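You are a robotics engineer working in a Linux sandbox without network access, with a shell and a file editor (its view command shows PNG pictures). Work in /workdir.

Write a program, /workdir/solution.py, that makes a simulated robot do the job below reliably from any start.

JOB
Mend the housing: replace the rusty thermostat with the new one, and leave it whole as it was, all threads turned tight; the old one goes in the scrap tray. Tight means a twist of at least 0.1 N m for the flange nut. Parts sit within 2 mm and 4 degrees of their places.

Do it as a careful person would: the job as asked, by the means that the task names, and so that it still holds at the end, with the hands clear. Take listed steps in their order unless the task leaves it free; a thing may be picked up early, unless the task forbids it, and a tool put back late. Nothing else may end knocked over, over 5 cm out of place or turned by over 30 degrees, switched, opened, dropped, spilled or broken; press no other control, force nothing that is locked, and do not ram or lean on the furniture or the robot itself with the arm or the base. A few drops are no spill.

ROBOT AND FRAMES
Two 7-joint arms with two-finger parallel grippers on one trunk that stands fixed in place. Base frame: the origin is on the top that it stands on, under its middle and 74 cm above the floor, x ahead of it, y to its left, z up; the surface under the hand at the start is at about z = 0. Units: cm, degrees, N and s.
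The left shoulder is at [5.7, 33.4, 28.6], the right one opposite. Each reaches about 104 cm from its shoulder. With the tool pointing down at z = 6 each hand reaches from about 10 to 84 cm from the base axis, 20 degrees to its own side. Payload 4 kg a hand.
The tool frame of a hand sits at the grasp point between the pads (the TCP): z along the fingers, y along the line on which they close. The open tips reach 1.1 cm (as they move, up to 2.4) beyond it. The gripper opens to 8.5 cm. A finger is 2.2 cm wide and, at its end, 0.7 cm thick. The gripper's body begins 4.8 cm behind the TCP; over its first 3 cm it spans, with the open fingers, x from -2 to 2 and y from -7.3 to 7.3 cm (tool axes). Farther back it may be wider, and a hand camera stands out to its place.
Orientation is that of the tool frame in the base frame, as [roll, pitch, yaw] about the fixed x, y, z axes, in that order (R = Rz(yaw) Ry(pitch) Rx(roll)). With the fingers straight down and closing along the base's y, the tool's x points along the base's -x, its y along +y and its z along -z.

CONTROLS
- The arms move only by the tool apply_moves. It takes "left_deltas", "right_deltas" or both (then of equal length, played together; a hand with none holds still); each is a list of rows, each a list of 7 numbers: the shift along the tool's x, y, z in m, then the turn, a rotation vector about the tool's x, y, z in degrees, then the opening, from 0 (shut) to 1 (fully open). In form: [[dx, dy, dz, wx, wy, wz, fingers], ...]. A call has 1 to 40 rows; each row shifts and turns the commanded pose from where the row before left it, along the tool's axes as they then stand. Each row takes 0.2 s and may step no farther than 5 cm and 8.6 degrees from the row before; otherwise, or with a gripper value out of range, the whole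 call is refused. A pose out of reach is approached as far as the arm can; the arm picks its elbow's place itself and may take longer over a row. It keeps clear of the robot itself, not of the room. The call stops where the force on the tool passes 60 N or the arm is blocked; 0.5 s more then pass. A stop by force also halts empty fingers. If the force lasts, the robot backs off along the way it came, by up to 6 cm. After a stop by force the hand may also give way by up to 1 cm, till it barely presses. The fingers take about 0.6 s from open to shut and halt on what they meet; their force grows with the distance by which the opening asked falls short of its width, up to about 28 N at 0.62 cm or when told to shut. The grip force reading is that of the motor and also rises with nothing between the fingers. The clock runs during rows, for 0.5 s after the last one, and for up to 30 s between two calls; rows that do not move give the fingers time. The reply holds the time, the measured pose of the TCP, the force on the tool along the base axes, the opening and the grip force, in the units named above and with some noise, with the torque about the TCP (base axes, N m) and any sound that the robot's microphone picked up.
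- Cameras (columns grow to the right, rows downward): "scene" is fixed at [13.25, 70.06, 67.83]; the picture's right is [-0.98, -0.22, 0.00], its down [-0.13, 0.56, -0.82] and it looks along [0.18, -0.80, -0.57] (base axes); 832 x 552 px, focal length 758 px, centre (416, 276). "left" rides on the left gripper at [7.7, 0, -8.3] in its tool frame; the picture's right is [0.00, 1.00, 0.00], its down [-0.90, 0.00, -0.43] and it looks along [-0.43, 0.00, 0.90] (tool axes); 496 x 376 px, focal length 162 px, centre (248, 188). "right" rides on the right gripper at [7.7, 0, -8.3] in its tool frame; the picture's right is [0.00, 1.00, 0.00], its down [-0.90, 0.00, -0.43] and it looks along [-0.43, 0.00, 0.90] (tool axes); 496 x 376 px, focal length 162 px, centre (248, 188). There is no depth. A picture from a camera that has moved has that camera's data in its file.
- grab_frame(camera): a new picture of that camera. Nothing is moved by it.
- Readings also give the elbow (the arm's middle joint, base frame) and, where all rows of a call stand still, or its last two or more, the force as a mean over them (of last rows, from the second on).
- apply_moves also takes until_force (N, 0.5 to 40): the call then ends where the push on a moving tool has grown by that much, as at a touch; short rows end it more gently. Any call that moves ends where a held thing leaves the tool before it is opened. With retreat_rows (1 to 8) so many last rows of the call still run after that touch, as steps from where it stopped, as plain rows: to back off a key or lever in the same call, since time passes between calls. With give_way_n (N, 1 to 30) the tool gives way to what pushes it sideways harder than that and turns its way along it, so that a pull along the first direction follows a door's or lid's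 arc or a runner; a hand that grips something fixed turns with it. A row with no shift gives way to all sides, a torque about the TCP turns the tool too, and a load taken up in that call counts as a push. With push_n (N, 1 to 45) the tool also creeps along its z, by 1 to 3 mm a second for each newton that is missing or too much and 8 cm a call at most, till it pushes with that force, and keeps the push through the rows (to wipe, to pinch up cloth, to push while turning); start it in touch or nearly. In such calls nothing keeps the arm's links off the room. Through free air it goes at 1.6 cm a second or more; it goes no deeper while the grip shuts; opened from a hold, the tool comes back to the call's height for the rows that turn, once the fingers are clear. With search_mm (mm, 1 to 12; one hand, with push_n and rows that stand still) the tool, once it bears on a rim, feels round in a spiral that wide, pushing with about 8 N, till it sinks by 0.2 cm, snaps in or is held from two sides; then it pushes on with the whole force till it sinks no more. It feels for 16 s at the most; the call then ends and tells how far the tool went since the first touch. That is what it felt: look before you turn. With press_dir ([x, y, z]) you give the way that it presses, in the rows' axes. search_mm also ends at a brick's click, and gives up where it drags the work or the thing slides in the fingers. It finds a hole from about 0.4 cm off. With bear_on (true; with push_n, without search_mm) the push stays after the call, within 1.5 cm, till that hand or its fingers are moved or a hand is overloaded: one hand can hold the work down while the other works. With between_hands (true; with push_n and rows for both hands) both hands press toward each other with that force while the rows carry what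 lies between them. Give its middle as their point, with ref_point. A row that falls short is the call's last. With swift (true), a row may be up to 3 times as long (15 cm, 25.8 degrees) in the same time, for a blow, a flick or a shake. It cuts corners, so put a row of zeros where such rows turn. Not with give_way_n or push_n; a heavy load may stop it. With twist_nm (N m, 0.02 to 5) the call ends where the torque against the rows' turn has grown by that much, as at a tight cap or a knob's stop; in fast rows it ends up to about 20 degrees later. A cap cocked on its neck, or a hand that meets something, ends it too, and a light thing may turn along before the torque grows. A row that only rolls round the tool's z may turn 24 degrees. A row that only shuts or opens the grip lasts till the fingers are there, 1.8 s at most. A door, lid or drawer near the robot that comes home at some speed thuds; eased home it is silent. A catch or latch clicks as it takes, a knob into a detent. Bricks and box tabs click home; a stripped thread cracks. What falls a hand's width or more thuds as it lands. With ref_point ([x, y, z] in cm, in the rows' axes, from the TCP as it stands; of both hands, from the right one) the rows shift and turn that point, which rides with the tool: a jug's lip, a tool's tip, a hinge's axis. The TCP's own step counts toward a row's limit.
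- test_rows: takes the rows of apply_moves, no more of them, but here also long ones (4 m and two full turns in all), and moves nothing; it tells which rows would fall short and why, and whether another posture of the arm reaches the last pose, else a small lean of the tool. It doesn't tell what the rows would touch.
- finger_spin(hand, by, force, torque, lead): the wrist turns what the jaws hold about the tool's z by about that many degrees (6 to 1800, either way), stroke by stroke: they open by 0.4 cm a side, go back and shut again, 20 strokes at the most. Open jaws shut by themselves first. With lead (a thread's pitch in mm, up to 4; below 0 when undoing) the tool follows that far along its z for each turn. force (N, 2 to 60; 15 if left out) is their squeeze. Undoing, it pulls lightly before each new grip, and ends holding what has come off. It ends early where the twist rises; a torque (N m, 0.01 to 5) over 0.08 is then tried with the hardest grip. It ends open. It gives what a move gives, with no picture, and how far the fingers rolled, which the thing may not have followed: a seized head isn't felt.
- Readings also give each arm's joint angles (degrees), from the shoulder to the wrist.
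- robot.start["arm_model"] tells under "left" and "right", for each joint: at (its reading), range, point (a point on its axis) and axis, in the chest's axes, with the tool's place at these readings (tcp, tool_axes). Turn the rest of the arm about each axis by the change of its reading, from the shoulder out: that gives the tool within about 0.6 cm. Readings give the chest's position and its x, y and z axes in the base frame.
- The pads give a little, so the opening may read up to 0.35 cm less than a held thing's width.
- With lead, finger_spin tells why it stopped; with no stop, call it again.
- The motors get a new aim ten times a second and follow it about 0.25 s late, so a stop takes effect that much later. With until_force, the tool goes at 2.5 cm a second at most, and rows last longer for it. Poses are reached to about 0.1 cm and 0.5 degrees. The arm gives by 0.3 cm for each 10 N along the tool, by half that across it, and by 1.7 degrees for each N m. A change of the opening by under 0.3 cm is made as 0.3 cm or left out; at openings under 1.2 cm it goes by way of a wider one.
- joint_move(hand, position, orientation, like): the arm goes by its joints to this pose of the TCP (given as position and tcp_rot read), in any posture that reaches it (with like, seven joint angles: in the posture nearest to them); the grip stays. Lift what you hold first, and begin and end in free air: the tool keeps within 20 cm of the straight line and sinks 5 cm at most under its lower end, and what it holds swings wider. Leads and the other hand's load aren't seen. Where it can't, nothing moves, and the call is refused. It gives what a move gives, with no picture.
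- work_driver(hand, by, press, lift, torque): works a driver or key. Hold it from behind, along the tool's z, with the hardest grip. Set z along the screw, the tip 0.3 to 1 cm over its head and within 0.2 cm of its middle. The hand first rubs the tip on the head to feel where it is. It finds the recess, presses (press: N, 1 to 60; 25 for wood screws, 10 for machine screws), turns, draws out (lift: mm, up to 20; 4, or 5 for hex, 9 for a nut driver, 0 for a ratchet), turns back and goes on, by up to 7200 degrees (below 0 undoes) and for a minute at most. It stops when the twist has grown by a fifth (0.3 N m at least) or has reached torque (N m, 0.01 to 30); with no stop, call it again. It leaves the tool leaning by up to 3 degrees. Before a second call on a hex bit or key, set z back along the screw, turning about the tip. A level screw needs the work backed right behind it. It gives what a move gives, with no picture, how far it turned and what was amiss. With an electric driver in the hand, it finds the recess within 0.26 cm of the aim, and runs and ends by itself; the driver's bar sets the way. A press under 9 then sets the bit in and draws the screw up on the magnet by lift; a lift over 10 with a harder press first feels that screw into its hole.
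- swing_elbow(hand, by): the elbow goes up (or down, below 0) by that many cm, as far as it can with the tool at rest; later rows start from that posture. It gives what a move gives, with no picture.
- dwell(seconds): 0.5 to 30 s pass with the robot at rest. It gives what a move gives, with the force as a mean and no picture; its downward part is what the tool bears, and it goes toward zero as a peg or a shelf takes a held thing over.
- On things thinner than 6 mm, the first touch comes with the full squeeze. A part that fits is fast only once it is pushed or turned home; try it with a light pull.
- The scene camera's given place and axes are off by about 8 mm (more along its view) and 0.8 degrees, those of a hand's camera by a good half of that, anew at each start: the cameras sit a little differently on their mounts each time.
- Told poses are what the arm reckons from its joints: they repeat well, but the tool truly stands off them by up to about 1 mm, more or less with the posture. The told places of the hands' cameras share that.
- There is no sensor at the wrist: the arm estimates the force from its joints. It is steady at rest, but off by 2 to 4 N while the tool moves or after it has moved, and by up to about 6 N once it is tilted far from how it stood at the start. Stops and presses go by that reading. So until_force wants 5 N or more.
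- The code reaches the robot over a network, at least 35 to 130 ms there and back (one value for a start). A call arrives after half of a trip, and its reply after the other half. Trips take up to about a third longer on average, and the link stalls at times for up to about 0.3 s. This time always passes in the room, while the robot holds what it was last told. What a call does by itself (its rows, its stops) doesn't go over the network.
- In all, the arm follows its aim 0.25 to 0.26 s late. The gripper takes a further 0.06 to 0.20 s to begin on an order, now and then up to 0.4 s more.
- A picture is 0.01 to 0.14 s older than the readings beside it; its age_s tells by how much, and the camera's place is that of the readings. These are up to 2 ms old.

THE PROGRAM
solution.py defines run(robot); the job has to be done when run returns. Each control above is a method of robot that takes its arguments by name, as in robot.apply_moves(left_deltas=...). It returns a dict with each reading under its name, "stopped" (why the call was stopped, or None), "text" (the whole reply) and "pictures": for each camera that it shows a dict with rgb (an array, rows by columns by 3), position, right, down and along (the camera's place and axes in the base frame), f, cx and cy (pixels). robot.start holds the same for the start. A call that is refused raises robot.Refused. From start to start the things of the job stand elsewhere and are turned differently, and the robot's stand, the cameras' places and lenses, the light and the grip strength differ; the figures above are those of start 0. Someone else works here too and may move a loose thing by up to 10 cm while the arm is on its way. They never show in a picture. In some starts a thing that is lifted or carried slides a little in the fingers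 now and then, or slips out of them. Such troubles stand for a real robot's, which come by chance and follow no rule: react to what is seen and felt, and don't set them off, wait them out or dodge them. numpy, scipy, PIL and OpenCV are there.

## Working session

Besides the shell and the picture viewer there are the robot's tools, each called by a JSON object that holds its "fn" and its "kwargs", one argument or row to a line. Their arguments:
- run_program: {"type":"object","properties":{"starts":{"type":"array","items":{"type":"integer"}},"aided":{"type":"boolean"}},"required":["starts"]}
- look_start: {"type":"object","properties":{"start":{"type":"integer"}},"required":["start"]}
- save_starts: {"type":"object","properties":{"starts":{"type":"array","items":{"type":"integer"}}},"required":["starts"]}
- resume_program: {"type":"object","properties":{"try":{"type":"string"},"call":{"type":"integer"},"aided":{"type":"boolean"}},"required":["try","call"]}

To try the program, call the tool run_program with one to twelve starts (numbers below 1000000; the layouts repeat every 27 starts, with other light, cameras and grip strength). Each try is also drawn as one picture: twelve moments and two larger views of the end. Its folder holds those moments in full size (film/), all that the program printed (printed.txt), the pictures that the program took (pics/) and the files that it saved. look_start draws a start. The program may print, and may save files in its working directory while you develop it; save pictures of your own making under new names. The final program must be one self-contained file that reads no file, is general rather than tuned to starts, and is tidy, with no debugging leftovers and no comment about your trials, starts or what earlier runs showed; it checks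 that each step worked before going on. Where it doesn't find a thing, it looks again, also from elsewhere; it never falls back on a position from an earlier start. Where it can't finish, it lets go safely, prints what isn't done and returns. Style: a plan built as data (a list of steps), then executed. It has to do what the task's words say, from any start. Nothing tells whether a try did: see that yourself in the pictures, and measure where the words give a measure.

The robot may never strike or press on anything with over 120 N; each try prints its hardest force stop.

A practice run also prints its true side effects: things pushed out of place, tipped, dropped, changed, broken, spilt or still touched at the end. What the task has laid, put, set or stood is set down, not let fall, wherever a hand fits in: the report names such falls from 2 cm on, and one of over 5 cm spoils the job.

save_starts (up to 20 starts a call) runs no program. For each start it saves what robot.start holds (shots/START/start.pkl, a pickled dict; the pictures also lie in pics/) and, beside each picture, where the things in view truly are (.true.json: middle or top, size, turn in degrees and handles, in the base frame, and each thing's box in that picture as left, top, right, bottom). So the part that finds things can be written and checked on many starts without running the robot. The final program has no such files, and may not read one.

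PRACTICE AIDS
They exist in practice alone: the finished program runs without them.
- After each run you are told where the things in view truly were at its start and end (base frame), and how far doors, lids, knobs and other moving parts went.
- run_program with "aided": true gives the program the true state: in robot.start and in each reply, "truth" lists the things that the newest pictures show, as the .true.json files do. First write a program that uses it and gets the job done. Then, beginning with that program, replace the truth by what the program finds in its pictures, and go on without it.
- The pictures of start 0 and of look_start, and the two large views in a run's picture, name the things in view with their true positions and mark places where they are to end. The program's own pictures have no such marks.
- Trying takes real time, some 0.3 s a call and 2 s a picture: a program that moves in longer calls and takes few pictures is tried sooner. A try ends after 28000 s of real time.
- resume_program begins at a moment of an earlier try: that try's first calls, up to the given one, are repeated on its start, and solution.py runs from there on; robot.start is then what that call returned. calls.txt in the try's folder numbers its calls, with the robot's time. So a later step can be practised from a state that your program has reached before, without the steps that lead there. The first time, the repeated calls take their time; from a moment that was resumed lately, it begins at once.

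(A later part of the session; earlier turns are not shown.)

```bash
cd /workdir && cat src/e_bench.py
```

```text
# ---------------------------------------------------------------- the bench

CELL, MAP_LOW, MAP_HIGH = 0.2, np.array([-16, -84]), np.array([88, 84])
CELLS = lattice(MAP_LOW, MAP_HIGH, CELL)
LOW, HIGH, TALLEST = 12.0, 34.0, 28.0
CALIBRATION_VIEWS = [(0, 30, 0), (-9, 20, 0), (0, 20, 0), (9, 20, 0), (0, 20, 45), (0, 20, 90), (0, 20, -45), (0, 20, -90)]
LOOKOUTS = [(-4, 0), (-8, 18), (-8, -18), (6, 26), (6, -26), (10, 0), (-16, 0)]


def cells_of(points):
    index = np.clip(np.round((points[..., :2] - MAP_LOW) / CELL).astype(int), 0, np.array(CELLS.shape[:2]) - 1)
    return index[..., 0], index[..., 1]


def disc(radius):
    return cv2.getStructuringElement(cv2.MORPH_ELLIPSE, (2 * round(radius / CELL) + 1,) * 2)


def depth_in(mask):
    return cv2.distanceTransform(mask.astype(np.uint8), cv2.DIST_L2, 5) * CELL


def shortfall(relief, tools, solid):
    """How far each tool pose must rise for the solid that it carries to clear the relief."""
    points = placed(tools, solid)
    return (relief[cells_of(points)] - points[..., 2]).max(axis=-1)


class Bench:
    """What stands where, and the ways of the arms between it."""

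    def __init__(self, robot, things):
        self.arms = [Arm(robot, side) for side in ("right", "left")]
        self.things = {thing.name: thing for thing in things}
        self.housing = self.things["housing"]
        self.bare = np.zeros(CELLS.shape[:2], np.uint8)

    def others(self, thing):
        return [other for other in self.things.values() if other.known and other is not thing]

    def heaps(self):
        """Whatever was never seen as bare top, nor is known, counts as a steep heap."""
        bare = cv2.morphologyEx(cv2.morphologyEx(self.bare, cv2.MORPH_CLOSE, disc(0.6)), cv2.MORPH_OPEN, disc(0.8))
        return np.minimum(4 * depth_in(bare == 0), TALLEST)

    def relief(self, margin, without=None, heaps=True):
        """The height of what stands on each cell, or within a margin of it."""
        heights = self.heaps() if heaps else np.zeros(self.bare.shape, np.float32)
        for thing in self.things.values():
            if thing.pose is not None and thing is not without:
                points = placed(thing.pose, thing.kind.solid)
                np.maximum.at(heights, cells_of(points), points[:, 2])
        return cv2.dilate(heights, disc(margin))

    def note(self, thing, frame):
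        thing.pose, thing.known = frame, True
        footprint = np.zeros_like(self.bare)
        footprint[cells_of(placed(frame, thing.kind.solid))] = 1
        self.bare |= cv2.dilate(footprint, disc(2.0))

    def look(self, arm):
        """Take a picture; note where it shows bare top, and which loose things have left their places."""
        view = arm.look()
        wood, seen = view.sample(CELLS, "wood", "seen")
        self.bare |= (wood * seen > 0.7) & (view.depth(CELLS) > 2)
        if arm.load:
            arm.load.pose = arm.tool @ arm.held
        for thing in self.others(arm.load):
            if not thing.fitted and is_gone(view, thing, self.others(thing)):
                self.trace("gone", None, thing=thing)
                thing.known = False
        return view

    def travel(self, arm, target):
        """Take the tool over everything in the way to the target, or as near above it as is clear."""
        for other in self.arms:
            if other is not arm:
                self.park(other)
        self.cross(arm, target)

    def cross(self, arm, target):
        stride, gap = (2.0, 1.2) if arm.load else (4.5, 1.5)
        way, solid = arm.arc(target, stride, 4), gripper_solid(arm.width)
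        if arm.load:
            solid = np.r_[solid, placed(arm.held, arm.load.kind.solid[::7])]
            way[1:-1, 2, 3] = min(way[0, 2, 3], way[-1, 2, 3])
        else:
            solid = np.r_[solid, gripper_solid(arm.opening)]
            way[1:-1, 2, 3] = np.maximum(way[1:-1, 2, 3], LOW if apart(arm.tool, target)[0] > 6 else 0)
        for margin in (0.6 if arm.load else 1.2, 0.2):
            floor = way[:, 2, 3] + np.maximum(shortfall(self.relief(margin, arm.load), way, solid) + gap, 0)
            if floor.max() < HIGH + 8:
                break
        else:
            arm.unreached.append(target)
            raise Trouble(f"the {arm.side} hand has no free way")
        hump = np.minimum(np.maximum.accumulate(floor), np.maximum.accumulate(floor[::-1])[::-1])
        way[:, 2, 3] = maximum_filter1d(hump, 9)
        if way[0, 2, 3] > arm.aim[2, 3] + 0.2:
            arm.go(*map(arm.drawn_in, between(arm.aim, way[0], 2)), stride=stride * 0.6)
        arm.go(*map(arm.drawn_in, way[4::4]))
        if way[-1, 2, 3] > floor[-1] + 0.3:
            arm.feel(arm.drawn_in(raised(way[-1], floor[-1] - way[-1, 2, 3])), 0.5, 2 * TOUCH)

    def park(self, arm):
        rest = arm.facing(arm.shoulder * (1, 1, 0) + (30, 26 * arm.sign, HIGH))
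        if apart(arm.tool, rest)[0] > 3:
            self.cross(arm, raised(arm.aim, HIGH - arm.aim[2, 3]))
            self.cross(arm, rest)
            if abs(arm.joints[2]) > 25:
                arm.straighten(rest)

    def switch_cost(self, arm):
        """Calling up the arm that is farther from the housing costs a little."""
        return 3.0 * (arm is max(self.arms, key=lambda each: apart(each.tool, self.housing.pose)[0]))

    def views_from(self, arm, tools, count):
        """Pictures from the first few of these tool poses that the arm gets to."""
        views = []
        if not arm.load:
            arm.opening = FULL_WIDTH
        for tool in tools:
            if len(views) < count and arm.strain(tool) < np.inf:
                with suppress(Trouble):
                    self.travel(arm, tool)
                    views.append(self.look(arm))
        return views

    def views_of(self, place, height, stations, count):
        """Pictures of a place from stations (yaw, back, aside) round it, by the arm that reaches most of them."""
        def tools(arm):
            return [arm.facing((*place[:2], height), yaw) @ pose((-back, aside, 0)) for yaw, back, aside in stations]

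        arm = min(self.arms, key=lambda each: self.switch_cost(each) + sum(min(each.strain(tool), 6) for tool in tools(each)))
        return self.views_from(arm, tools(arm), count)

    def find_housing(self):
        for arm in self.arms:
            arm.go(shifted(arm.tool, (0, 3 * arm.sign, max(HIGH + 2 - arm.tool[2, 3], 0))))
        views, leaflet = [], self.things["leaflet"]
        for aside in (-6, -16, 4):
            for arm in self.arms:
                arm.straighten(pointing_down(arm.shoulder * (1, 1, 0) + (30, aside * arm.sign, HIGH), 180))
                views.append(self.look(arm))
            frame, score = search(HOUSING.looks, views, lattice((12, -30), (54, 36), 1.5), np.arange(0, 360, 15), 1.5)
            self.trace("housing", None, score=score)
            if score > HOUSING.least:
                break
        else:
            raise Trouble("the housing isn't in sight")
        self.place_housing(frame)
        frame, score = search(LEAFLET.looks, views, lattice((40, -40), (80, 50), 3), np.arange(-45, 46, 7.5), 3)
        self.trace("leaflet", None, thing=leaflet, frame=frame, score=score)
        if score > LEAFLET.least:
            self.note(leaflet, frame)

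    def place_housing(self, frame):
        self.note(self.housing, frame)
        for thing in self.things.values():
            if thing.fitted and thing.home is not None:
                self.note(thing, frame @ thing.home)

    def calibrate_hand(self, side):
        """The right hand fixes where the housing is; the left hand's readings are trimmed to agree with it."""
        arm, centre = self.arms[side == "left"], self.housing.pose[:3, 3]
        tools = [arm.facing(centre + (0, aside, height), yaw) for aside, height, yaw in CALIBRATION_VIEWS]
        views = self.views_from(arm, tools, len(tools))
        if len(views) < 4:
            raise Trouble(f"the {side} hand doesn't get over the housing")
        arm.mount, frame = calibrate(views, self.housing.pose)
        self.trace("calibrated", arm, frame=frame)
        if side == "right":
            self.place_housing(frame)
        else:
            arm.retrim(centre - frame[:3, 3])

    def find_missing(self):
        for thing in self.things.values():
            if not thing.known and not thing.fitted:
                self.find(thing)

    def find(self, thing):
        """Look for a loose thing from above: first where it was last, then all round the housing."""
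        places = [self.housing.pose[:3, 3] + (x, y, 0) for x, y in LOOKOUTS]
        if thing.pose is not None:
            places.insert(0, thing.pose[:3, 3])
        for place in places:
            views = self.views_of(place, 24, [(-50, 0, 0), (50, 0, 0), (0, 0, 0), (0, 6, 0)], 2)
            if views and (self.spot_tray if thing.kind is TRAY else self.spot_part)(thing, views):
                return
        raise Trouble(f"the {thing.name} isn't in sight")

    def spot_tray(self, tray, views):
        frame, score = search(TRAY.looks, views, lattice((4, -46), (62, 56), 1.5), np.arange(0, 180, 12), 1.5)
        self.trace("tray", None, thing=tray, frame=frame, score=score)
        if score > TRAY.least:
            self.note(tray, frame)
        return tray.known

    def spot_part(self, thing, views):
        """Look closely at the likeliest places, till one of them holds the part."""
        kind = thing.kind
        places = self.lying(thing, lattice((4, -50), (66, 60), 0.3 * kind.radius))
        scores = blob_scores(kind, views, self.others(thing), places) * (self.heaps()[cells_of(places)] < 12)
        if thing.pose is not None:
            scores /= 1 + np.linalg.norm(places - thing.pose[:3, 3], axis=2) / 30
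        for _ in range(2):
            place = places.reshape(-1, 3)[scores.argmax()]
            self.trace("blob", None, thing=thing, frame=pose(place), score=scores.max())
            if scores.max() < 0.06 or self.examine(thing, place):
                break
            scores[np.linalg.norm(places - place, axis=2) < kind.radius + 2] = 0
        return thing.known

    def lying(self, thing, places):
        """The places, lifted to where the middle of a part would be that lies there."""
        places[..., 2] = self.relief(0, thing, heaps=False)[cells_of(places)] + thing.kind.middle[2]
        if thing.home is not None:
            home = placed(self.housing.pose @ thing.home, thing.kind.middle)
            places[np.linalg.norm((places - home)[..., :2], axis=-1) < 0.6 * thing.kind.radius, 2] = home[2]
        return places

    def examine(self, thing, place):
        """Measure how a part lies near a place, from slanting pictures; tells whether it is there."""
        kind, last = thing.kind, thing.pose
        thing.pose, far = pose(place - kind.middle), 9 + kind.radius / 2
        stations = [(-45, 3, far), (-45, 3, -far), (45, 3, -far), (45, 3, far), (0, 3, 0), (90, 0, 0), (-90, 0, 0)]
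        views, score = self.views_of(place, place[2] + far, stations, 4), 0.0
        if len(views) > 1:
            places = self.lying(thing, around(place, kind.radius, 0.1 * kind.radius))
            place = places.reshape(-1, 3)[blob_scores(kind, views, self.others(thing), places).argmax()]
            frame, score = match_shape(kind, views, self.others(thing), place)
            self.trace("examined", None, thing=thing, frame=frame, score=score, views=len(views))
        if score < 0.25:
            thing.pose = last
            return False
        if tilt_of(frame) < 1:
            exact, score = refit(kind, views, frame, 0.1)
            frame = exact if score > 0.75 * kind.least else frame
            home = self.housing.pose @ thing.home
            thing.fitted = apart(frame, home)[0] < 4 and np.hypot(*(frame - home)[:2, 3]) < 0.5
            self.trace("upright", None, thing=thing, frame=frame, score=score, fitted=thing.fitted)
        self.note(thing, frame)
        return True

    def free_places(self, thing, count=6):
        """Places on the bare top with room round them, the nearest to the thing first."""
        room, places = 5.5 + 0.7 * thing.kind.radius, around(self.housing.pose[:3, 3], 36, 1.0).reshape(-1, 3)
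        space = depth_in(self.relief(0.2, thing) < 0.05)[cells_of(places)]
        reach = np.array([np.linalg.norm(places[:, :2] - arm.shoulder[:2], axis=1) for arm in self.arms])
        costs = np.linalg.norm(places - thing.pose[:3, 3] * (1, 1, 0), axis=1) + 4 * np.maximum(room - space, 0)
        costs += 3 * np.maximum(18 - places[:, 0], 0)
        costs[(space < 0.7 * room) | (abs(reach - 46).min(axis=0) > 17)] = np.inf
        found = []
        while len(found) < count and costs.min() < np.inf:
            found.append(places[costs.argmin()])
            costs[np.linalg.norm(places - found[-1], axis=1) < 4] = np.inf
        return found
```

```bash
cd /workdir && cat src/f_job.py
```

```text
# ---------------------------------------------------------------- taking and putting

HOVER = 5.0
LEANS = np.array([pose(turn=(x, y, 0)) for x in range(-30, 31, 15) for y in range(-65, 66, 5)])


@dataclass(eq=False)
class Grip:
    """The tool's pose in a part's frame, and the width that the fingers close to there."""
    pose: np.ndarray
    width: float
    cost: float = 0.0


def top_grips(kind):
    return [Grip(pointing_down((0, 0, kind.grip_height), yaw), kind.grip_width)
            for yaw in np.arange(0, 360, min(kind.period, 180))]


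def handle_grips(thing):
    """The grips across a part's handles that come from above and keep the fingers off the rest of it."""
    kind, found = thing.kind, []
    body, angles = cKDTree(kind.solid), range(0, 360, 15)
    turns = np.array([pose(turn=(0, 0, round_it)) @ pose(turn=(0, along_it, 0)) for round_it in angles for along_it in angles])
    for (centre, axis, width), aside, depth in product(kind.handles, (-0.5, 0, 0.5), (0.4, 1.0)):
        grips = pose(centre, aligned(axis)) @ turns @ pose((aside, 0, depth - fingertip(width)))
        tools, fingers = thing.pose @ grips, gripper_solid(width + 0.7)
        fingers = fingers[fingers[:, 2] > -8]
        for grip, tool in zip(grips, tools):
            if (tool[2, 2] < -0.6 and abs(tool[2, 1]) < 0.55 and placed(tool, fingers)[:, 2].min() > 0.1
                    and np.isinf(body.query(placed(grip, fingers), distance_upper_bound=0.25)[0]).all()):
                found.append(Grip(grip, width, 1 + 2 * abs(aside) + (depth < 1) * width + 4 * (1 + tool[2, 2])))
    return found


@lru_cache
def hand_depths(width, play):
    """How far the hand reaches below its TCP at each lean, shut on this width or opened from it."""
    solid = np.r_[gripper_solid(width), gripper_solid(width + play)]
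    return -placed(pointing_down((0, 0, 0)) @ LEANS, solid)[..., 2].min(axis=1)


def laying(kind, grip):
    """The most upright pose, over the origin, in which a grip can leave a part on the top, and its cost."""
    frames = pointing_down((0, 0, 0)) @ LEANS @ np.linalg.inv(grip.pose)
    feet = placed(frames, kind.corners)[..., 2].min(axis=1)
    drops = np.maximum(feet + hand_depths(grip.width, kind.play) + 0.15, 0)
    costs = np.where(drops < 0.8, tilt_of(frames) / 3 + 12 * drops + tilt_of(LEANS) / 20, np.inf)
    at = costs.argmin()
    return shifted(frames[at], (*-placed(frames[at], kind.middle)[:2], drops[at] - feet[at])), costs[at]


class Hands(Bench):
    """Picks parts up and sets them down."""

    def best_goal(self, arm, grip, start, goals, relief=None):
        """The easiest goal for a part in this grip, and its cost; with a relief, the opening hand must clear it."""
        def cost(goal):
            end = goal @ grip.pose
            return arm.strain(end) + abs(arm.posture(end)[6] - roll) / 60 + apart(start, end)[0] / 4

        roll = arm.posture(start)[6]
        costs = [cost(goal) for goal in goals]
        for at in np.argsort(costs):
            if costs[at] < np.inf and (relief is None or self.is_clear(relief, goals[at] @ grip.pose, grip.width + 2)):
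                return goals[at], costs[at]
        return None, np.inf

    @staticmethod
    def is_clear(relief, tool, opening):
        return shortfall(relief, np.array([backed(tool, by) for by in (0, 2, HOVER)]), gripper_solid(opening)).max() <= 0

    def parking(self, kind, grip, places):
        frame, _ = laying(kind, grip)
        return [standing(place, yaw) @ frame for place in places for yaw in range(0, 360, 30)]

    def choose(self, thing, grips, goals=None):
        """The arm and the grip that take a part most easily to one of the goals, or else to a free place."""
        kind, relief, places = thing.kind, self.relief(0.2, thing), self.free_places(thing)
        starts = []
        for grip in grips:
            tool, cost = thing.pose @ grip.pose, grip.cost + (0 if goals else laying(kind, grip)[1])
            if thing.fitted or self.is_clear(relief, tool, grip.width + kind.play):
                starts += [(cost + arm.strain(tool) + self.switch_cost(arm), arm, grip) for arm in self.arms]
        best, least = None, np.inf
        for cost, arm, grip in sorted(starts, key=lambda start: start[0])[:40]:
            if cost < least:
                ends = (goals,) if goals else (self.parking(kind, grip, places), relief)
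                cost += self.best_goal(arm, grip, thing.pose @ grip.pose, *ends)[1]
                if cost < least:
                    best, least = (arm, grip), cost
        self.trace("chose", None, thing=thing, starts=len(starts), cost=least, grip=best and (best[1].width, tilt_of(thing.pose @ best[1].pose), laying(kind, best[1])[1]))
        return best

    def stands_free(self, thing):
        """Whether a part stands upright on the bare top."""
        under = self.relief(0.2, thing, heaps=False)[cells_of(placed(thing.pose, thing.kind.solid))]
        return not thing.fitted and tilt_of(thing.pose) < 1 and under.max() == 0

    def pick(self, thing, arm, grip):
        """Put the open fingers round a part, after a last look at it, and take hold of it."""
        kind, exact = thing.kind, self.stands_free(thing) and grip.cost == 0
        arm.opening = grip.width + kind.play
        self.travel(arm, backed(thing.pose @ grip.pose, HOVER))
        view = self.look(arm)
        if exact and thing.known:
            frame, score = refit(kind, [view], thing.pose, 0.4)
            self.trace("hover", arm, thing=thing, frame=frame, score=score)
            thing.pose, thing.known = frame, score > kind.least
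        for other in self.things.values():
            if not other.known and not other.fitted:
                raise Trouble(f"the {other.name} isn't where it was")
        target = thing.pose @ grip.pose
        arm.go(backed(target, (target[2, 3] - arm.aim[2, 3]) / target[2, 2]), stride=1.5)
        try:
            if arm.feel(target, 0.5) and arm.feel(target, 0.2):
                raise Trouble(f"the fingers met something at the {thing.name}")
            held = self.spin_off(arm, thing, grip) if thing.fitted and kind is NUT else self.close_on(arm, thing, grip)
        except Trouble:
            thing.known = thing.fitted
            self.back_off(arm, grip.width + kind.play)
            raise
        arm.load, arm.grip, arm.opening, thing.fitted = thing, held, 0, False
        return arm

    def spin_off(self, arm, nut, grip):
        for _ in range(6):
            arm.spin(-1800, force=25)
            self.trace("spun", arm, thing=nut)
            if "come off" in arm.stopped:
                return grip
        raise Trouble(f"the {nut.name} doesn't come off")

    def close_on(self, arm, thing, grip):
        """Shut the fingers; on a nut from above, their width tells its flats from its corners and its flange."""
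        kind = thing.kind
        arm.open_to(0)
        if kind is NUT and grip.cost == 0:
            for turn in (25, 20):
                if grip.width + 0.07 < arm.width < grip.width + 0.27:
                    arm.open_to(grip.width + kind.play)
                    arm.go(arm.aim @ pose(turn=(0, 0, -turn * arm.sign * np.sign(arm.joints[6]))))
                    arm.open_to(0)
            if abs(arm.width - NUT_FLANGE) < 0.13:
                grip = Grip(pose((0, 0, NUT_HEIGHT), (180, 0, 0)) @ grip.pose, NUT_FLANGE, 1)
        self.trace("closed", arm, thing=thing)
        if abs(arm.width - grip.width) > (0.3 if grip.cost == 0 else 0.55):
            raise Trouble(f"the fingers didn't close on the {thing.name}")
        return grip

    def back_off(self, arm, opening):
        arm.load = None
        arm.open_to(opening)
        arm.go(backed(arm.aim, HOVER), stride=2.0)

    def check_hold(self, arm):
        """Measure how an upright load sits between the fingers now; tells whether it shows clearly there."""
        thing, view = arm.load, self.look(arm)
        if arm.grip.cost:
            return False
        spread, least = ((0.1, 0.1, 0.4, 0, 0, 1), 0.8) if thing.kind is OUTLET else ((0, 0, 0.4, 0, 0, 0), 0.3)
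        frame, score = fit(thing.kind.looks, [view], thing.pose, spread)
        self.trace("hold", arm, thing=thing, frame=frame, score=score)
        if score > least:
            arm.grip = replace(arm.grip, pose=np.linalg.inv(frame) @ arm.tool)
        return score > least

    def carry(self, arm, goals, relief=None):
        """Bring the load just above the easiest of the goals, and tell which that is."""
        goal, _ = self.best_goal(arm, arm.grip, arm.tool, goals, relief)
        if goal is None:
            raise Trouble(f"the {arm.side} hand can't bring the {arm.load.name} to a place")
        self.travel(arm, raised(goal @ arm.grip.pose, 1.0))
        self.check_hold(arm)
        return goal

    def lower(self, arm, goal, mouth=0.0):
        """Lower the load till it touches, slowly where it enters; tells how far above its goal it ended."""
        target = goal @ arm.grip.pose
        arm.go(raised(target, arm.aim[2, 3] - target[2, 3]), stride=1.5)
        for height, stride in ((mouth + 0.4, 0.4), (mouth - 0.4, 0.1), (0.4, 0.3), (-0.8, 0.1)):
            if arm.aim[2, 3] > target[2, 3] + height + 0.05 and arm.feel(raised(target, height), stride):
                break
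        self.trace("lowered", arm, thing=arm.load, frame=goal)
        return arm.tool[2, 3] - target[2, 3]

    def set_down(self, arm, goal):
        """Lower the load onto its goal, let go, and see whether it stands there."""
        thing = arm.load
        left = self.lower(arm, goal)
        thing.pose = raised(goal, left * (left > 0.8))
        self.back_off(arm, arm.width + thing.kind.play)
        frame, score = refit(thing.kind, [self.look(arm)], goal, 0.2)
        self.trace("let go", arm, thing=thing, frame=frame, score=score)
        thing.known = False
        if arm.grip.cost == 0 and score > thing.kind.least:
            self.note(thing, frame)

    def put_down(self, arm):
        thing = arm.load
        thing.pose = arm.tool @ arm.held
        goals = self.parking(thing.kind, arm.grip, self.free_places(thing))
        self.set_down(arm, self.carry(arm, goals, self.relief(0.2, thing)))

    def set_aside(self, name):
        """Move a part till it stands upright on the bare top, where a hand can take it from above."""
        thing = self.things[name]
        for _ in range(6):
            self.find_missing()
            grips = top_grips(thing.kind) if tilt_of(thing.pose) < 1 else []
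            if self.stands_free(thing) and self.choose(thing, grips):
                return
            choice = self.choose(thing, grips) or self.choose(thing, handle_grips(thing))
            if not choice:
                thing.known = thing.fitted
                raise Trouble(f"neither hand gets at the {name}")
            self.put_down(self.pick(thing, *choice))
        raise Trouble(f"the {name} doesn't stay upright")

    def fetch(self, thing, goals):
        """Take a part from above, by a grip that suits its goals."""
        self.find_missing()
        if not thing.fitted:
            self.set_aside(thing.name)
        choice = self.choose(thing, top_grips(thing.kind), goals())
        if not choice:
            raise Trouble(f"neither hand can carry the {thing.name}")
        arm = self.pick(thing, *choice)
        if arm.grip.cost:
            raise Trouble(f"the {thing.name} is upside down")
        return arm


# ---------------------------------------------------------------- the job

SEATED_NM, SNUG_NM, ATTEMPTS = 0.15, 0.25, 6


class Job(Hands):
    """The steps of the repair."""

    def scrap(self, name):
        thing, tray = self.things[name], self.things["tray"]

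        def goals():
            return alike(thing.kind, raised(tray.pose, TRAY_FLOOR), 15)

        arm = self.fetch(thing, goals)
        goal = self.carry(arm, goals())
        if not tray.known:
            self.find(tray)
            goal = self.carry(arm, goals())
        self.set_down(arm, goal)
        self.check_scrapped(name)

    def check_scrapped(self, name):
        self.find_missing()
        thing = self.things[name]
        if (abs(placed(np.linalg.inv(self.things["tray"].pose) @ thing.pose, thing.kind.middle)) > (5, 3.5, 4)).any():
            raise Trouble(f"the {name} isn't in the tray")

    def seat(self, name):
        thing = self.things[name]
        goals = alike(thing.kind, self.housing.pose @ thing.home)
        arm = self.fetch(thing, lambda: goals)
        goal = self.carry(arm, goals)
        mouth, slack = (STUD_TOP - NECK_TOP, 0.5) if thing.kind is OUTLET else (0.4, 0.3)
        for offset in [(0, 0, 0), *ring(0.12, 0, 4), *ring(0.24, 0, 8)]:
            if self.lower(arm, shifted(goal, offset), mouth) < slack:
                break
            arm.go(raised(arm.aim, 0.6), stride=0.3)
            if not self.check_hold(arm):
                raise Trouble(f"the {name} has slid in the fingers")
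        else:
            raise Trouble(f"the {name} doesn't go in")
        thing.pose, thing.fitted = goal, True
        self.back_off(arm, arm.width + thing.kind.play)
        self.check_fitted(name)

    def screw_on(self, name):
        nut = self.things[name]
        home = self.housing.pose @ nut.home
        mouth = raised(home, STUD_TOP - home[2, 3])
        goals = alike(NUT, mouth, 30)
        arm = self.fetch(nut, lambda: goals)
        self.start_thread(arm, self.carry(arm, goals))
        arm.load, nut.pose, nut.fitted = None, home, True
        arm.open_to(2.2)
        arm.go(pointing_down(mouth[:3, 3] + (0, 0, NUT.grip_height - 0.2), yaw_of(arm.aim)), stride=0.5)
        self.tighten(arm, nut)
        self.back_off(arm, 2.2)
        self.check_fitted(name)

    def start_thread(self, arm, mouth):
        """Turn the nut onto the end of its stud, till a light pull no longer lifts it."""
        for offset in [(0, 0, 0), *ring(0.15, 0, 4)]:
            self.lower(arm, shifted(mouth, offset))
            arm.send([arm.aim @ pose(turn=(0, 0, 96))], 1.0, push_n=TOUCH)
            height = arm.tool[2, 3]
            arm.feel(raised(arm.aim, 0.9), 0.1)
            self.trace("pulled", arm, thing=arm.load, rise=arm.tool[2, 3] - height)
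            if arm.tool[2, 3] < height + 0.4:
                return
            arm.go(raised(mouth @ arm.grip.pose, 1.0))
            self.check_hold(arm)
        raise Trouble(f"the {arm.load.name} doesn't catch its thread")

    def tighten(self, arm, nut):
        """Spin the nut down till it twice holds the torque without turning on, then snug it."""
        stops = 0
        for _ in range(8):
            rolled = arm.spin(1800, force=20, torque=SEATED_NM)
            self.trace("spun", arm, thing=nut, rolled=rolled)
            stops = "torque asked" in arm.stopped and (stops + 1 if rolled < 60 else 1)
            if stops == 2:
                return arm.spin(40, force=20, torque=SNUG_NM)
        raise Trouble(f"the {nut.name} doesn't get tight")

    def check_fitted(self, *names):
        """See from two sides that parts sit at their places in the housing."""
        for name in names:
            thing = self.things[name]
            place = thing.pose[:3, 3]
            views = self.views_of(place, max(place[2] + thing.kind.grip_height + 4, 19 * self.things["outlet"].fitted),
                                  [(-45, 0, 0), (45, 0, 0), (0, 0, 0), (90, 0, 0)], 2)
            frame, score = refit(thing.kind, views, thing.pose, 0.15, 0.25)
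            self.trace("checked", None, thing=thing, frame=frame, score=score, off=apart(frame, thing.pose), by=(frame - thing.pose)[:3, 3])

    def attempt(self, words, action, *names):
        """Do a step, again from empty hands whenever it goes wrong; tells whether it worked."""
        for _ in range(ATTEMPTS):
            try:
                self.empty_hands()
                action(self, *names)
                return True
            except Trouble as trouble:
                print(f"To {words}: {trouble}.")
        return False

    def empty_hands(self):
        for arm in self.arms:
            if arm.load:
                self.put_down(arm)

    def leave(self):
        """Set down whatever is still held, at a free place or else straight below, and take the hands away."""
        with suppress(Trouble):
            self.empty_hands()
        for arm in self.arms:
            with suppress(Trouble):
                if arm.load:
                    arm.feel(raised(arm.aim, -arm.aim[2, 3]), 0.5)
                    self.back_off(arm, arm.width + 1.5)
            with suppress(Trouble):
                self.park(arm)


PLAN = [
    ("find the housing", Job.find_housing),
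    ("calibrate the right camera", Job.calibrate_hand, "right"),
    ("calibrate the left camera", Job.calibrate_hand, "left"),
    ("find the tray and the new thermostat", Job.find_missing),
    ("take the first nut off", Job.set_aside, "first nut"),
    ("take the second nut off", Job.set_aside, "second nut"),
    ("lift the outlet off", Job.set_aside, "outlet"),
    ("put the rusty thermostat in the tray", Job.scrap, "rusty thermostat"),
    ("seat the new thermostat", Job.seat, "new thermostat"),
    ("put the outlet back", Job.seat, "outlet"),
    ("screw the first nut on", Job.screw_on, "first nut"),
    ("screw the second nut on", Job.screw_on, "second nut"),
    ("see that the rusty thermostat is still in the tray", Job.check_scrapped, "rusty thermostat"),
]


def run(robot):
    job = Job(robot, [
        Thing("trunk", TRUNK, fitted=True, pose=pose(), known=True),
        Thing("housing", HOUSING, fitted=True),
        Thing("leaflet", LEAFLET, fitted=True),
        Thing("tray", TRAY),
        Thing("outlet", OUTLET, standing((0, 0, NECK_TOP)), fitted=True),
        Thing("rusty thermostat", RUSTY, standing((0, 0, SEAT_Z), 90), fitted=True),
        Thing("new thermostat", THERMOSTAT, standing((0, 0, SEAT_Z), 90)),
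        Thing("first nut", NUT, standing((0, STUD_Y, NECK_TOP + BOSS_HEIGHT)), fitted=True),
        Thing("second nut", NUT, standing((0, -STUD_Y, NECK_TOP + BOSS_HEIGHT)), fitted=True)])
    for number, step in enumerate(PLAN):
        if not job.attempt(*step):
            print("Not done:", "; ".join(words for words, *_ in PLAN[number:]))
            break
    job.leave()
```

```bash
cd /workdir && cat dev/harness.py dev/build.sh dev/lg.sh dev/fake.py dev/x2.py; ls runs | tail -20
```

```text
# ================================================================ practice harness (never in the final program)
import pickle as _pickle, time as _time, traceback as _tb
_LOG = open("log.txt", "w"); _SHOTS = []; _STATE = {"truth": {}, "clock": 0, "calls": 0, "fresh": []}
_NAMES = {"first nut": "flange nut", "second nut": "flange nut", "outlet": "water outlet", "tray": "scrap tray"}
np.set_printoptions(precision=2, suppress=True, linewidth=250)


def _log(*a):
    print(f"{_STATE['clock']:7.1f} #{_STATE['calls']}", *a, file=_LOG, flush=True)


class _Spy:
    def __init__(self, robot):
        self._robot, self.start, self.Refused = robot, robot.start, robot.Refused

    def __getattr__(self, name):
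        def call(**kw):
            reply = getattr(self._robot, name)(**kw)
            _STATE["calls"] += 1
            _STATE["clock"] = reply.get("clock", _STATE["clock"])
            _STATE["fresh"] = [t for t in reply.get("truth") or [] if "centre" in t]
            side = kw.get("hand") or kw.get("camera") or ("left" if "left_deltas" in kw else "right")
            if name != "grab_frame" and side + "_position" in reply:
                opts = {k: v for k, v in kw.items() if not k.endswith("deltas") and k not in ("hand", "like", "orientation")}
                sound = [l for l in reply["text"].split("\n") if "sound" in l or "heard" in l or "rolled" in l]
                _log("   .", name[:6], side[0], len(kw.get(side + "_deltas", ())), opts if name != "joint_move" else "",
                     np.array(reply[side + "_position"]), np.round(reply[side + "_tcp_rot"]), "w", reply[side + "_gripper_width"],
                     "F", np.array(reply[side + "_force"]), "Tz", reply[side + "_wrist_torque"][2],
                     "j", np.round(reply[side + "_joint angles"]).astype(int)[[2, 6]], (reply["stopped"] or "")[:110], *sound)
            _watch()
            if name == "grab_frame":
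                _STATE["picture"] = reply["pictures"][side]; _STATE["grabs"] = _STATE.get("grabs", 0) + 1
            return reply
        return call


_SEEN = {}


def _watch():
    job = _STATE.get("job")
    if not job or not hasattr(job, "things"):
        return
    loads = []
    for arm in job.arms:
        if arm.load is not None:
            loads.append(_NAMES.get(arm.load.name, arm.load.name))
            true = _true(arm.load, (arm.tool @ arm.held)[:3, 3])
            _SEEN["pending", arm.side] = (arm.load, true)
    for name in ("water outlet", "new thermostat", "rusty thermostat", "scrap tray", "flange nut"):
        now = [(*t["centre"], t["tilt"]) for t in _STATE["fresh"] if t["name"] == name]
        if len(now) == (2 if name == "flange nut" else 1):
            old = _SEEN.get(name)
            if old and name not in loads and _SEEN.get(("free", name)):
                for n in now:
                    if min(np.linalg.norm(np.subtract(n, o)[:3]) + abs(n[3] - o[3]) / 10 for o in old) > 0.8:
                        _log("MOVED", name, old, "->", now)
            _SEEN[name] = now
            _SEEN["free", name] = name not in loads


_read = Arm.read


def _spied_read(arm, reply, aim=None):
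    _read(arm, reply, aim)
    load, true = _SEEN.pop(("pending", arm.side), (None, None))
    if load is not None and load is arm.load:
        true = _true(load, (arm.tool @ arm.held)[:3, 3])
        if true:
            inhand = arm.tool[:3, :3].T @ (true[0] - arm.tool[:3, 3])
            old = _SEEN.get(("inhand", arm.side))
            if old and old[0] is load and old[3] == _STATE["calls"] - 1 - _STATE.get("grabs", 0) and (np.linalg.norm(inhand - old[1]) > 0.28 or abs(true[2] - old[2]) > 2):
                _log("SLIDE", load.name, old[1], old[2], "->", inhand, true[2], "at", true[0], "w", arm.width)
            _SEEN["inhand", arm.side] = (load, inhand, true[2], _STATE["calls"])
    _STATE["grabs"] = 0


Arm.read = _spied_read


def _true(thing, near):
    found = [t for t in _STATE["fresh"] if t["name"] == _NAMES.get(thing.name, thing.name)]
    if not found:
        return None
    t = min(found, key=lambda t: np.linalg.norm(np.array(t["centre"]) - near))
    yaw = t["yaw"] + (90 if thing.kind in (OUTLET, NUT, LEAFLET) else 0)
    place = np.array([*t["centre"][:2], t["foot_top_z"][0] if t["tilt"] < 10 else t["centre"][2]])
    if thing.kind is OUTLET and t["tilt"] < 10:
        place += turned((0, 0, yaw)) @ (1.2, 0, 0)
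    return place, yaw, t["tilt"]




def _trace(self, tag, arm, thing=None, frame=None, score=None, **more):
    text = ""
    if tag == "calibrated":
        nuts = [t["centre"] for t in _STATE["fresh"] if t["name"] == "flange nut"]
        text = f"mount {arm.mount} at {frame[:2, 3]} yaw {yaw_of(frame):.2f} " + (f"err {frame[:2, 3] - np.mean(nuts, 0)[:2]}" if len(nuts) == 2 else "")
    elif thing is not None:
        guess = None if frame is not None else arm.tool @ arm.held if arm is not None and arm.load is thing else thing.pose
        est = guess if frame is None else frame
        text = f"{thing.name} est {est[:3, 3]} {yaw_of(est):.0f} tilt {tilt_of(est):.0f}"
        true = _true(thing, est[:3, 3])
        if true:
            if true[2] >= 10: est = est @ pose((thing.kind.corners.min(0) + thing.kind.corners.max(0)) / 2)
            text += f" ERR {est[:3, 3] - true[0]} {wrap(yaw_of(est) - true[1], thing.kind.period):.1f} true tilt {true[2]}"
            if arm is not None:
                text += f" inhand {arm.tool[:3, :3].T @ (true[0] - arm.tool[:3, 3])}"
        if arm is not None:
            text += f" w {arm.width}"
    _log(tag.upper(), arm.side[0] if arm else "", text, "" if score is None else f"score {score:.2f}", more or "")
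    if _SHOTS:
        _SHOTS[-1].setdefault("tags", []).append((tag, thing and thing.name, frame, score, _STATE["calls"]))


Job.trace = _trace
_look = Arm.look


def _spied_look(arm):
    view = _look(arm)
    picture = dict(_STATE["picture"]); picture["position"] = picture["position"] + arm.trim
    picture["rgb"] = cv2.imencode(".png", np.asarray(picture["rgb"]))[1]
    _SHOTS.append(dict(pic=picture, tool=arm.tool.copy(), w=float(arm.width), side=arm.side, truth=_STATE["fresh"], call=_STATE["calls"],
                       load=arm.load and arm.load.name, grip=arm.grip and arm.held, mount=arm.mount.copy(), trim=arm.trim.copy(),
                       things={n: (t.pose, t.known, t.fitted) for n, t in _STATE["job"].things.items()}))
    _log("   pic", len(_SHOTS) - 1)
    return view


Arm.look = _spied_look
_init = Bench.__init__


def _spied_init(self, *a, **k):
    _STATE["job"] = self
    _init(self, *a, **k)


Bench.__init__ = _spied_init
_trouble = Trouble.__init__


def _spied_trouble(self, text):
    _trouble(self, text)
    _log("TROUBLE", text, [(t["name"], t["centre"], t["tilt"]) for t in _STATE["fresh"] if t["name"] in ("flange nut", "water outlet") or "thermo" in t["name"]])


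Trouble.__init__ = _spied_trouble
_run = run


def run(robot):
    started = _time.process_time()
    try:
        _run(_Spy(robot))
    except Exception:
        _log(_tb.format_exc()); print(_tb.format_exc()[-700:])
    finally:
        _pickle.dump(dict(shots=_SHOTS, mounts={a.side: a.mount for a in _STATE["job"].arms}, bare=_STATE["job"].bare), open("shots.pkl", "wb"))
        print("end", _STATE["clock"], "s,", _STATE["calls"], "calls,", len(_SHOTS), "pictures, cpu", round(_time.process_time() - started))
#!/bin/bash
cd /workdir; cat src/*.py "$@" > solution.py; python3 -c "import ast;ast.parse(open('solution.py').read())" && wc -l solution.py
#!/bin/bash
# lg.sh run from to
awk -v a=$2 -v b=$3 '{n=substr($2,2)+0; if(n>=a && n<=b) print}' /workdir/runs/$1/log.txt | grep -v '   pic' | sed "s/{'until_force': /{U/; s/ the force on the tool changed.*/ F/; s/stopped in row/STOP/; s/    \. apply_/ /; s/\[(.*//; s/  */ /g" | cut -c1-${4:-190}
# dry run of the geometry code with no pictures
import pickle,time
src=''.join(open(f'/workdir/src/{f}').read() for f in sorted(__import__('os').listdir('/workdir/src')))
exec(src)
np.set_printoptions(precision=2,suppress=True,linewidth=200)
class R: start=pickle.load(open('/workdir/shots/0/start.pkl','rb'))
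for side in ('left','right'):
    a=Arm(R,side); print(a.shoulder,a.links,a.joints,a.posture(a.tool),a.strain(a.tool))
    for p,y in (((36,10.8,12.6),0),((36,10.8,12.6),90),((20,-13,6),180),((45,20,3),180),((14,24,6),180)):
        t=pointing_down(p,y); print(p,y,a.posture(t),round(a.strain(t),2))
    w=a.arc(pointing_down((20,-13,6),20),4,1); print([round(a.posture(x)[6]) for x in w], w[-1]-pointing_down((20,-13,6),20))
print(len(gripper_solid(3)))

# practice: let every part fall somewhere on its way, and photograph where it lands
_RNG = np.random.default_rng()
class _Dropped(Exception): pass
_go = Arm.go
def _dropping_go(arm, *poses, stride=4.8):
    if arm.load and len(poses) > 3 and _STATE.get("drop"):
        k = max(int(len(poses) * _RNG.uniform(0.15, 0.85)), 1)
        steps = [arm.aim, *poses[:k + 2]]
        changes = np.linalg.inv(steps[:-1]) @ steps[1:]
        opening = [0.0] * (k - 1) + [0.55] * (len(changes) - k + 1)
        thing, arm.load = arm.load, None
        arm.read(arm.robot.apply_moves(**{f"{arm.side}_deltas": np.c_[changes[:, :3, 3] / 100, turn_of(changes[:, :3, :3]), opening].tolist()}))
        arm.opening = 0.55 * 8.5
        thing.pose, thing.known = arm.tool @ arm.grip, False
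        _log("DROPPED", thing.name, thing.pose[:3, 3])
        raise _Dropped
    _go(arm, *poses, stride=stride)
Arm.go = _dropping_go

def _experiment(job):
    job.survey()
    taken = []
    for action, name in ((Job.unscrew, "first nut"), (Job.unscrew, "second nut"), (Job.lift_off, "outlet"), (Job.scrap, "rusty thermostat"), (Job.seat, "new thermostat")):
        thing = job.things[name]
        _STATE["drop"] = True
        try:
            action(job, name)
        except _Dropped:
            pass
        except Trouble:
            pass
        _STATE["drop"] = False
        job.recover()
        last, thing.pose = thing.pose[:3, 3], None
        seen = []
        for yaw in (-50, 50):
            try:
                if job.view_over(last, 24, yaw): job.trace("lookout", None, thing=Thing(name, thing.kind, pose=standing(last)))
            except Trouble: pass
            seen += [t for t in _STATE["fresh"] if t["name"] == _NAMES.get(name, name) and all(np.linalg.norm(np.subtract(t["centre"], c)) > 1 for c in taken)
                     and not (name == "first nut" and np.linalg.norm(np.subtract(t["centre"], job.things["second nut"].pose[:3, 3])) < 1)]
        _log("LANDED", name, seen[:1])
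        if not seen: continue
        c = np.array(seen[0]["centre"]); taken.append(c)
        stand_in = Thing(name, thing.kind, pose=standing((*c[:2], seen[0]["foot_top_z"][0])))
        thing.pose = stand_in.pose
        n = len(_SHOTS)
        job.views_round(c, 10 if thing.kind is NUT else 14)
        for s in _SHOTS[n:]: s.setdefault("tags", []).append(("round", name, c, None, 0))
PLAN[:] = [("x", _experiment)]
018_start31
018_start32
018_start33
018_start34
018_start35
018_start36
018_start37
018_start38
019_start39
019_start40
019_start41
019_start42
019_start43
019_start44
019_start45
019_start46
019_start47
019_start48
019_start49
019_start50
```

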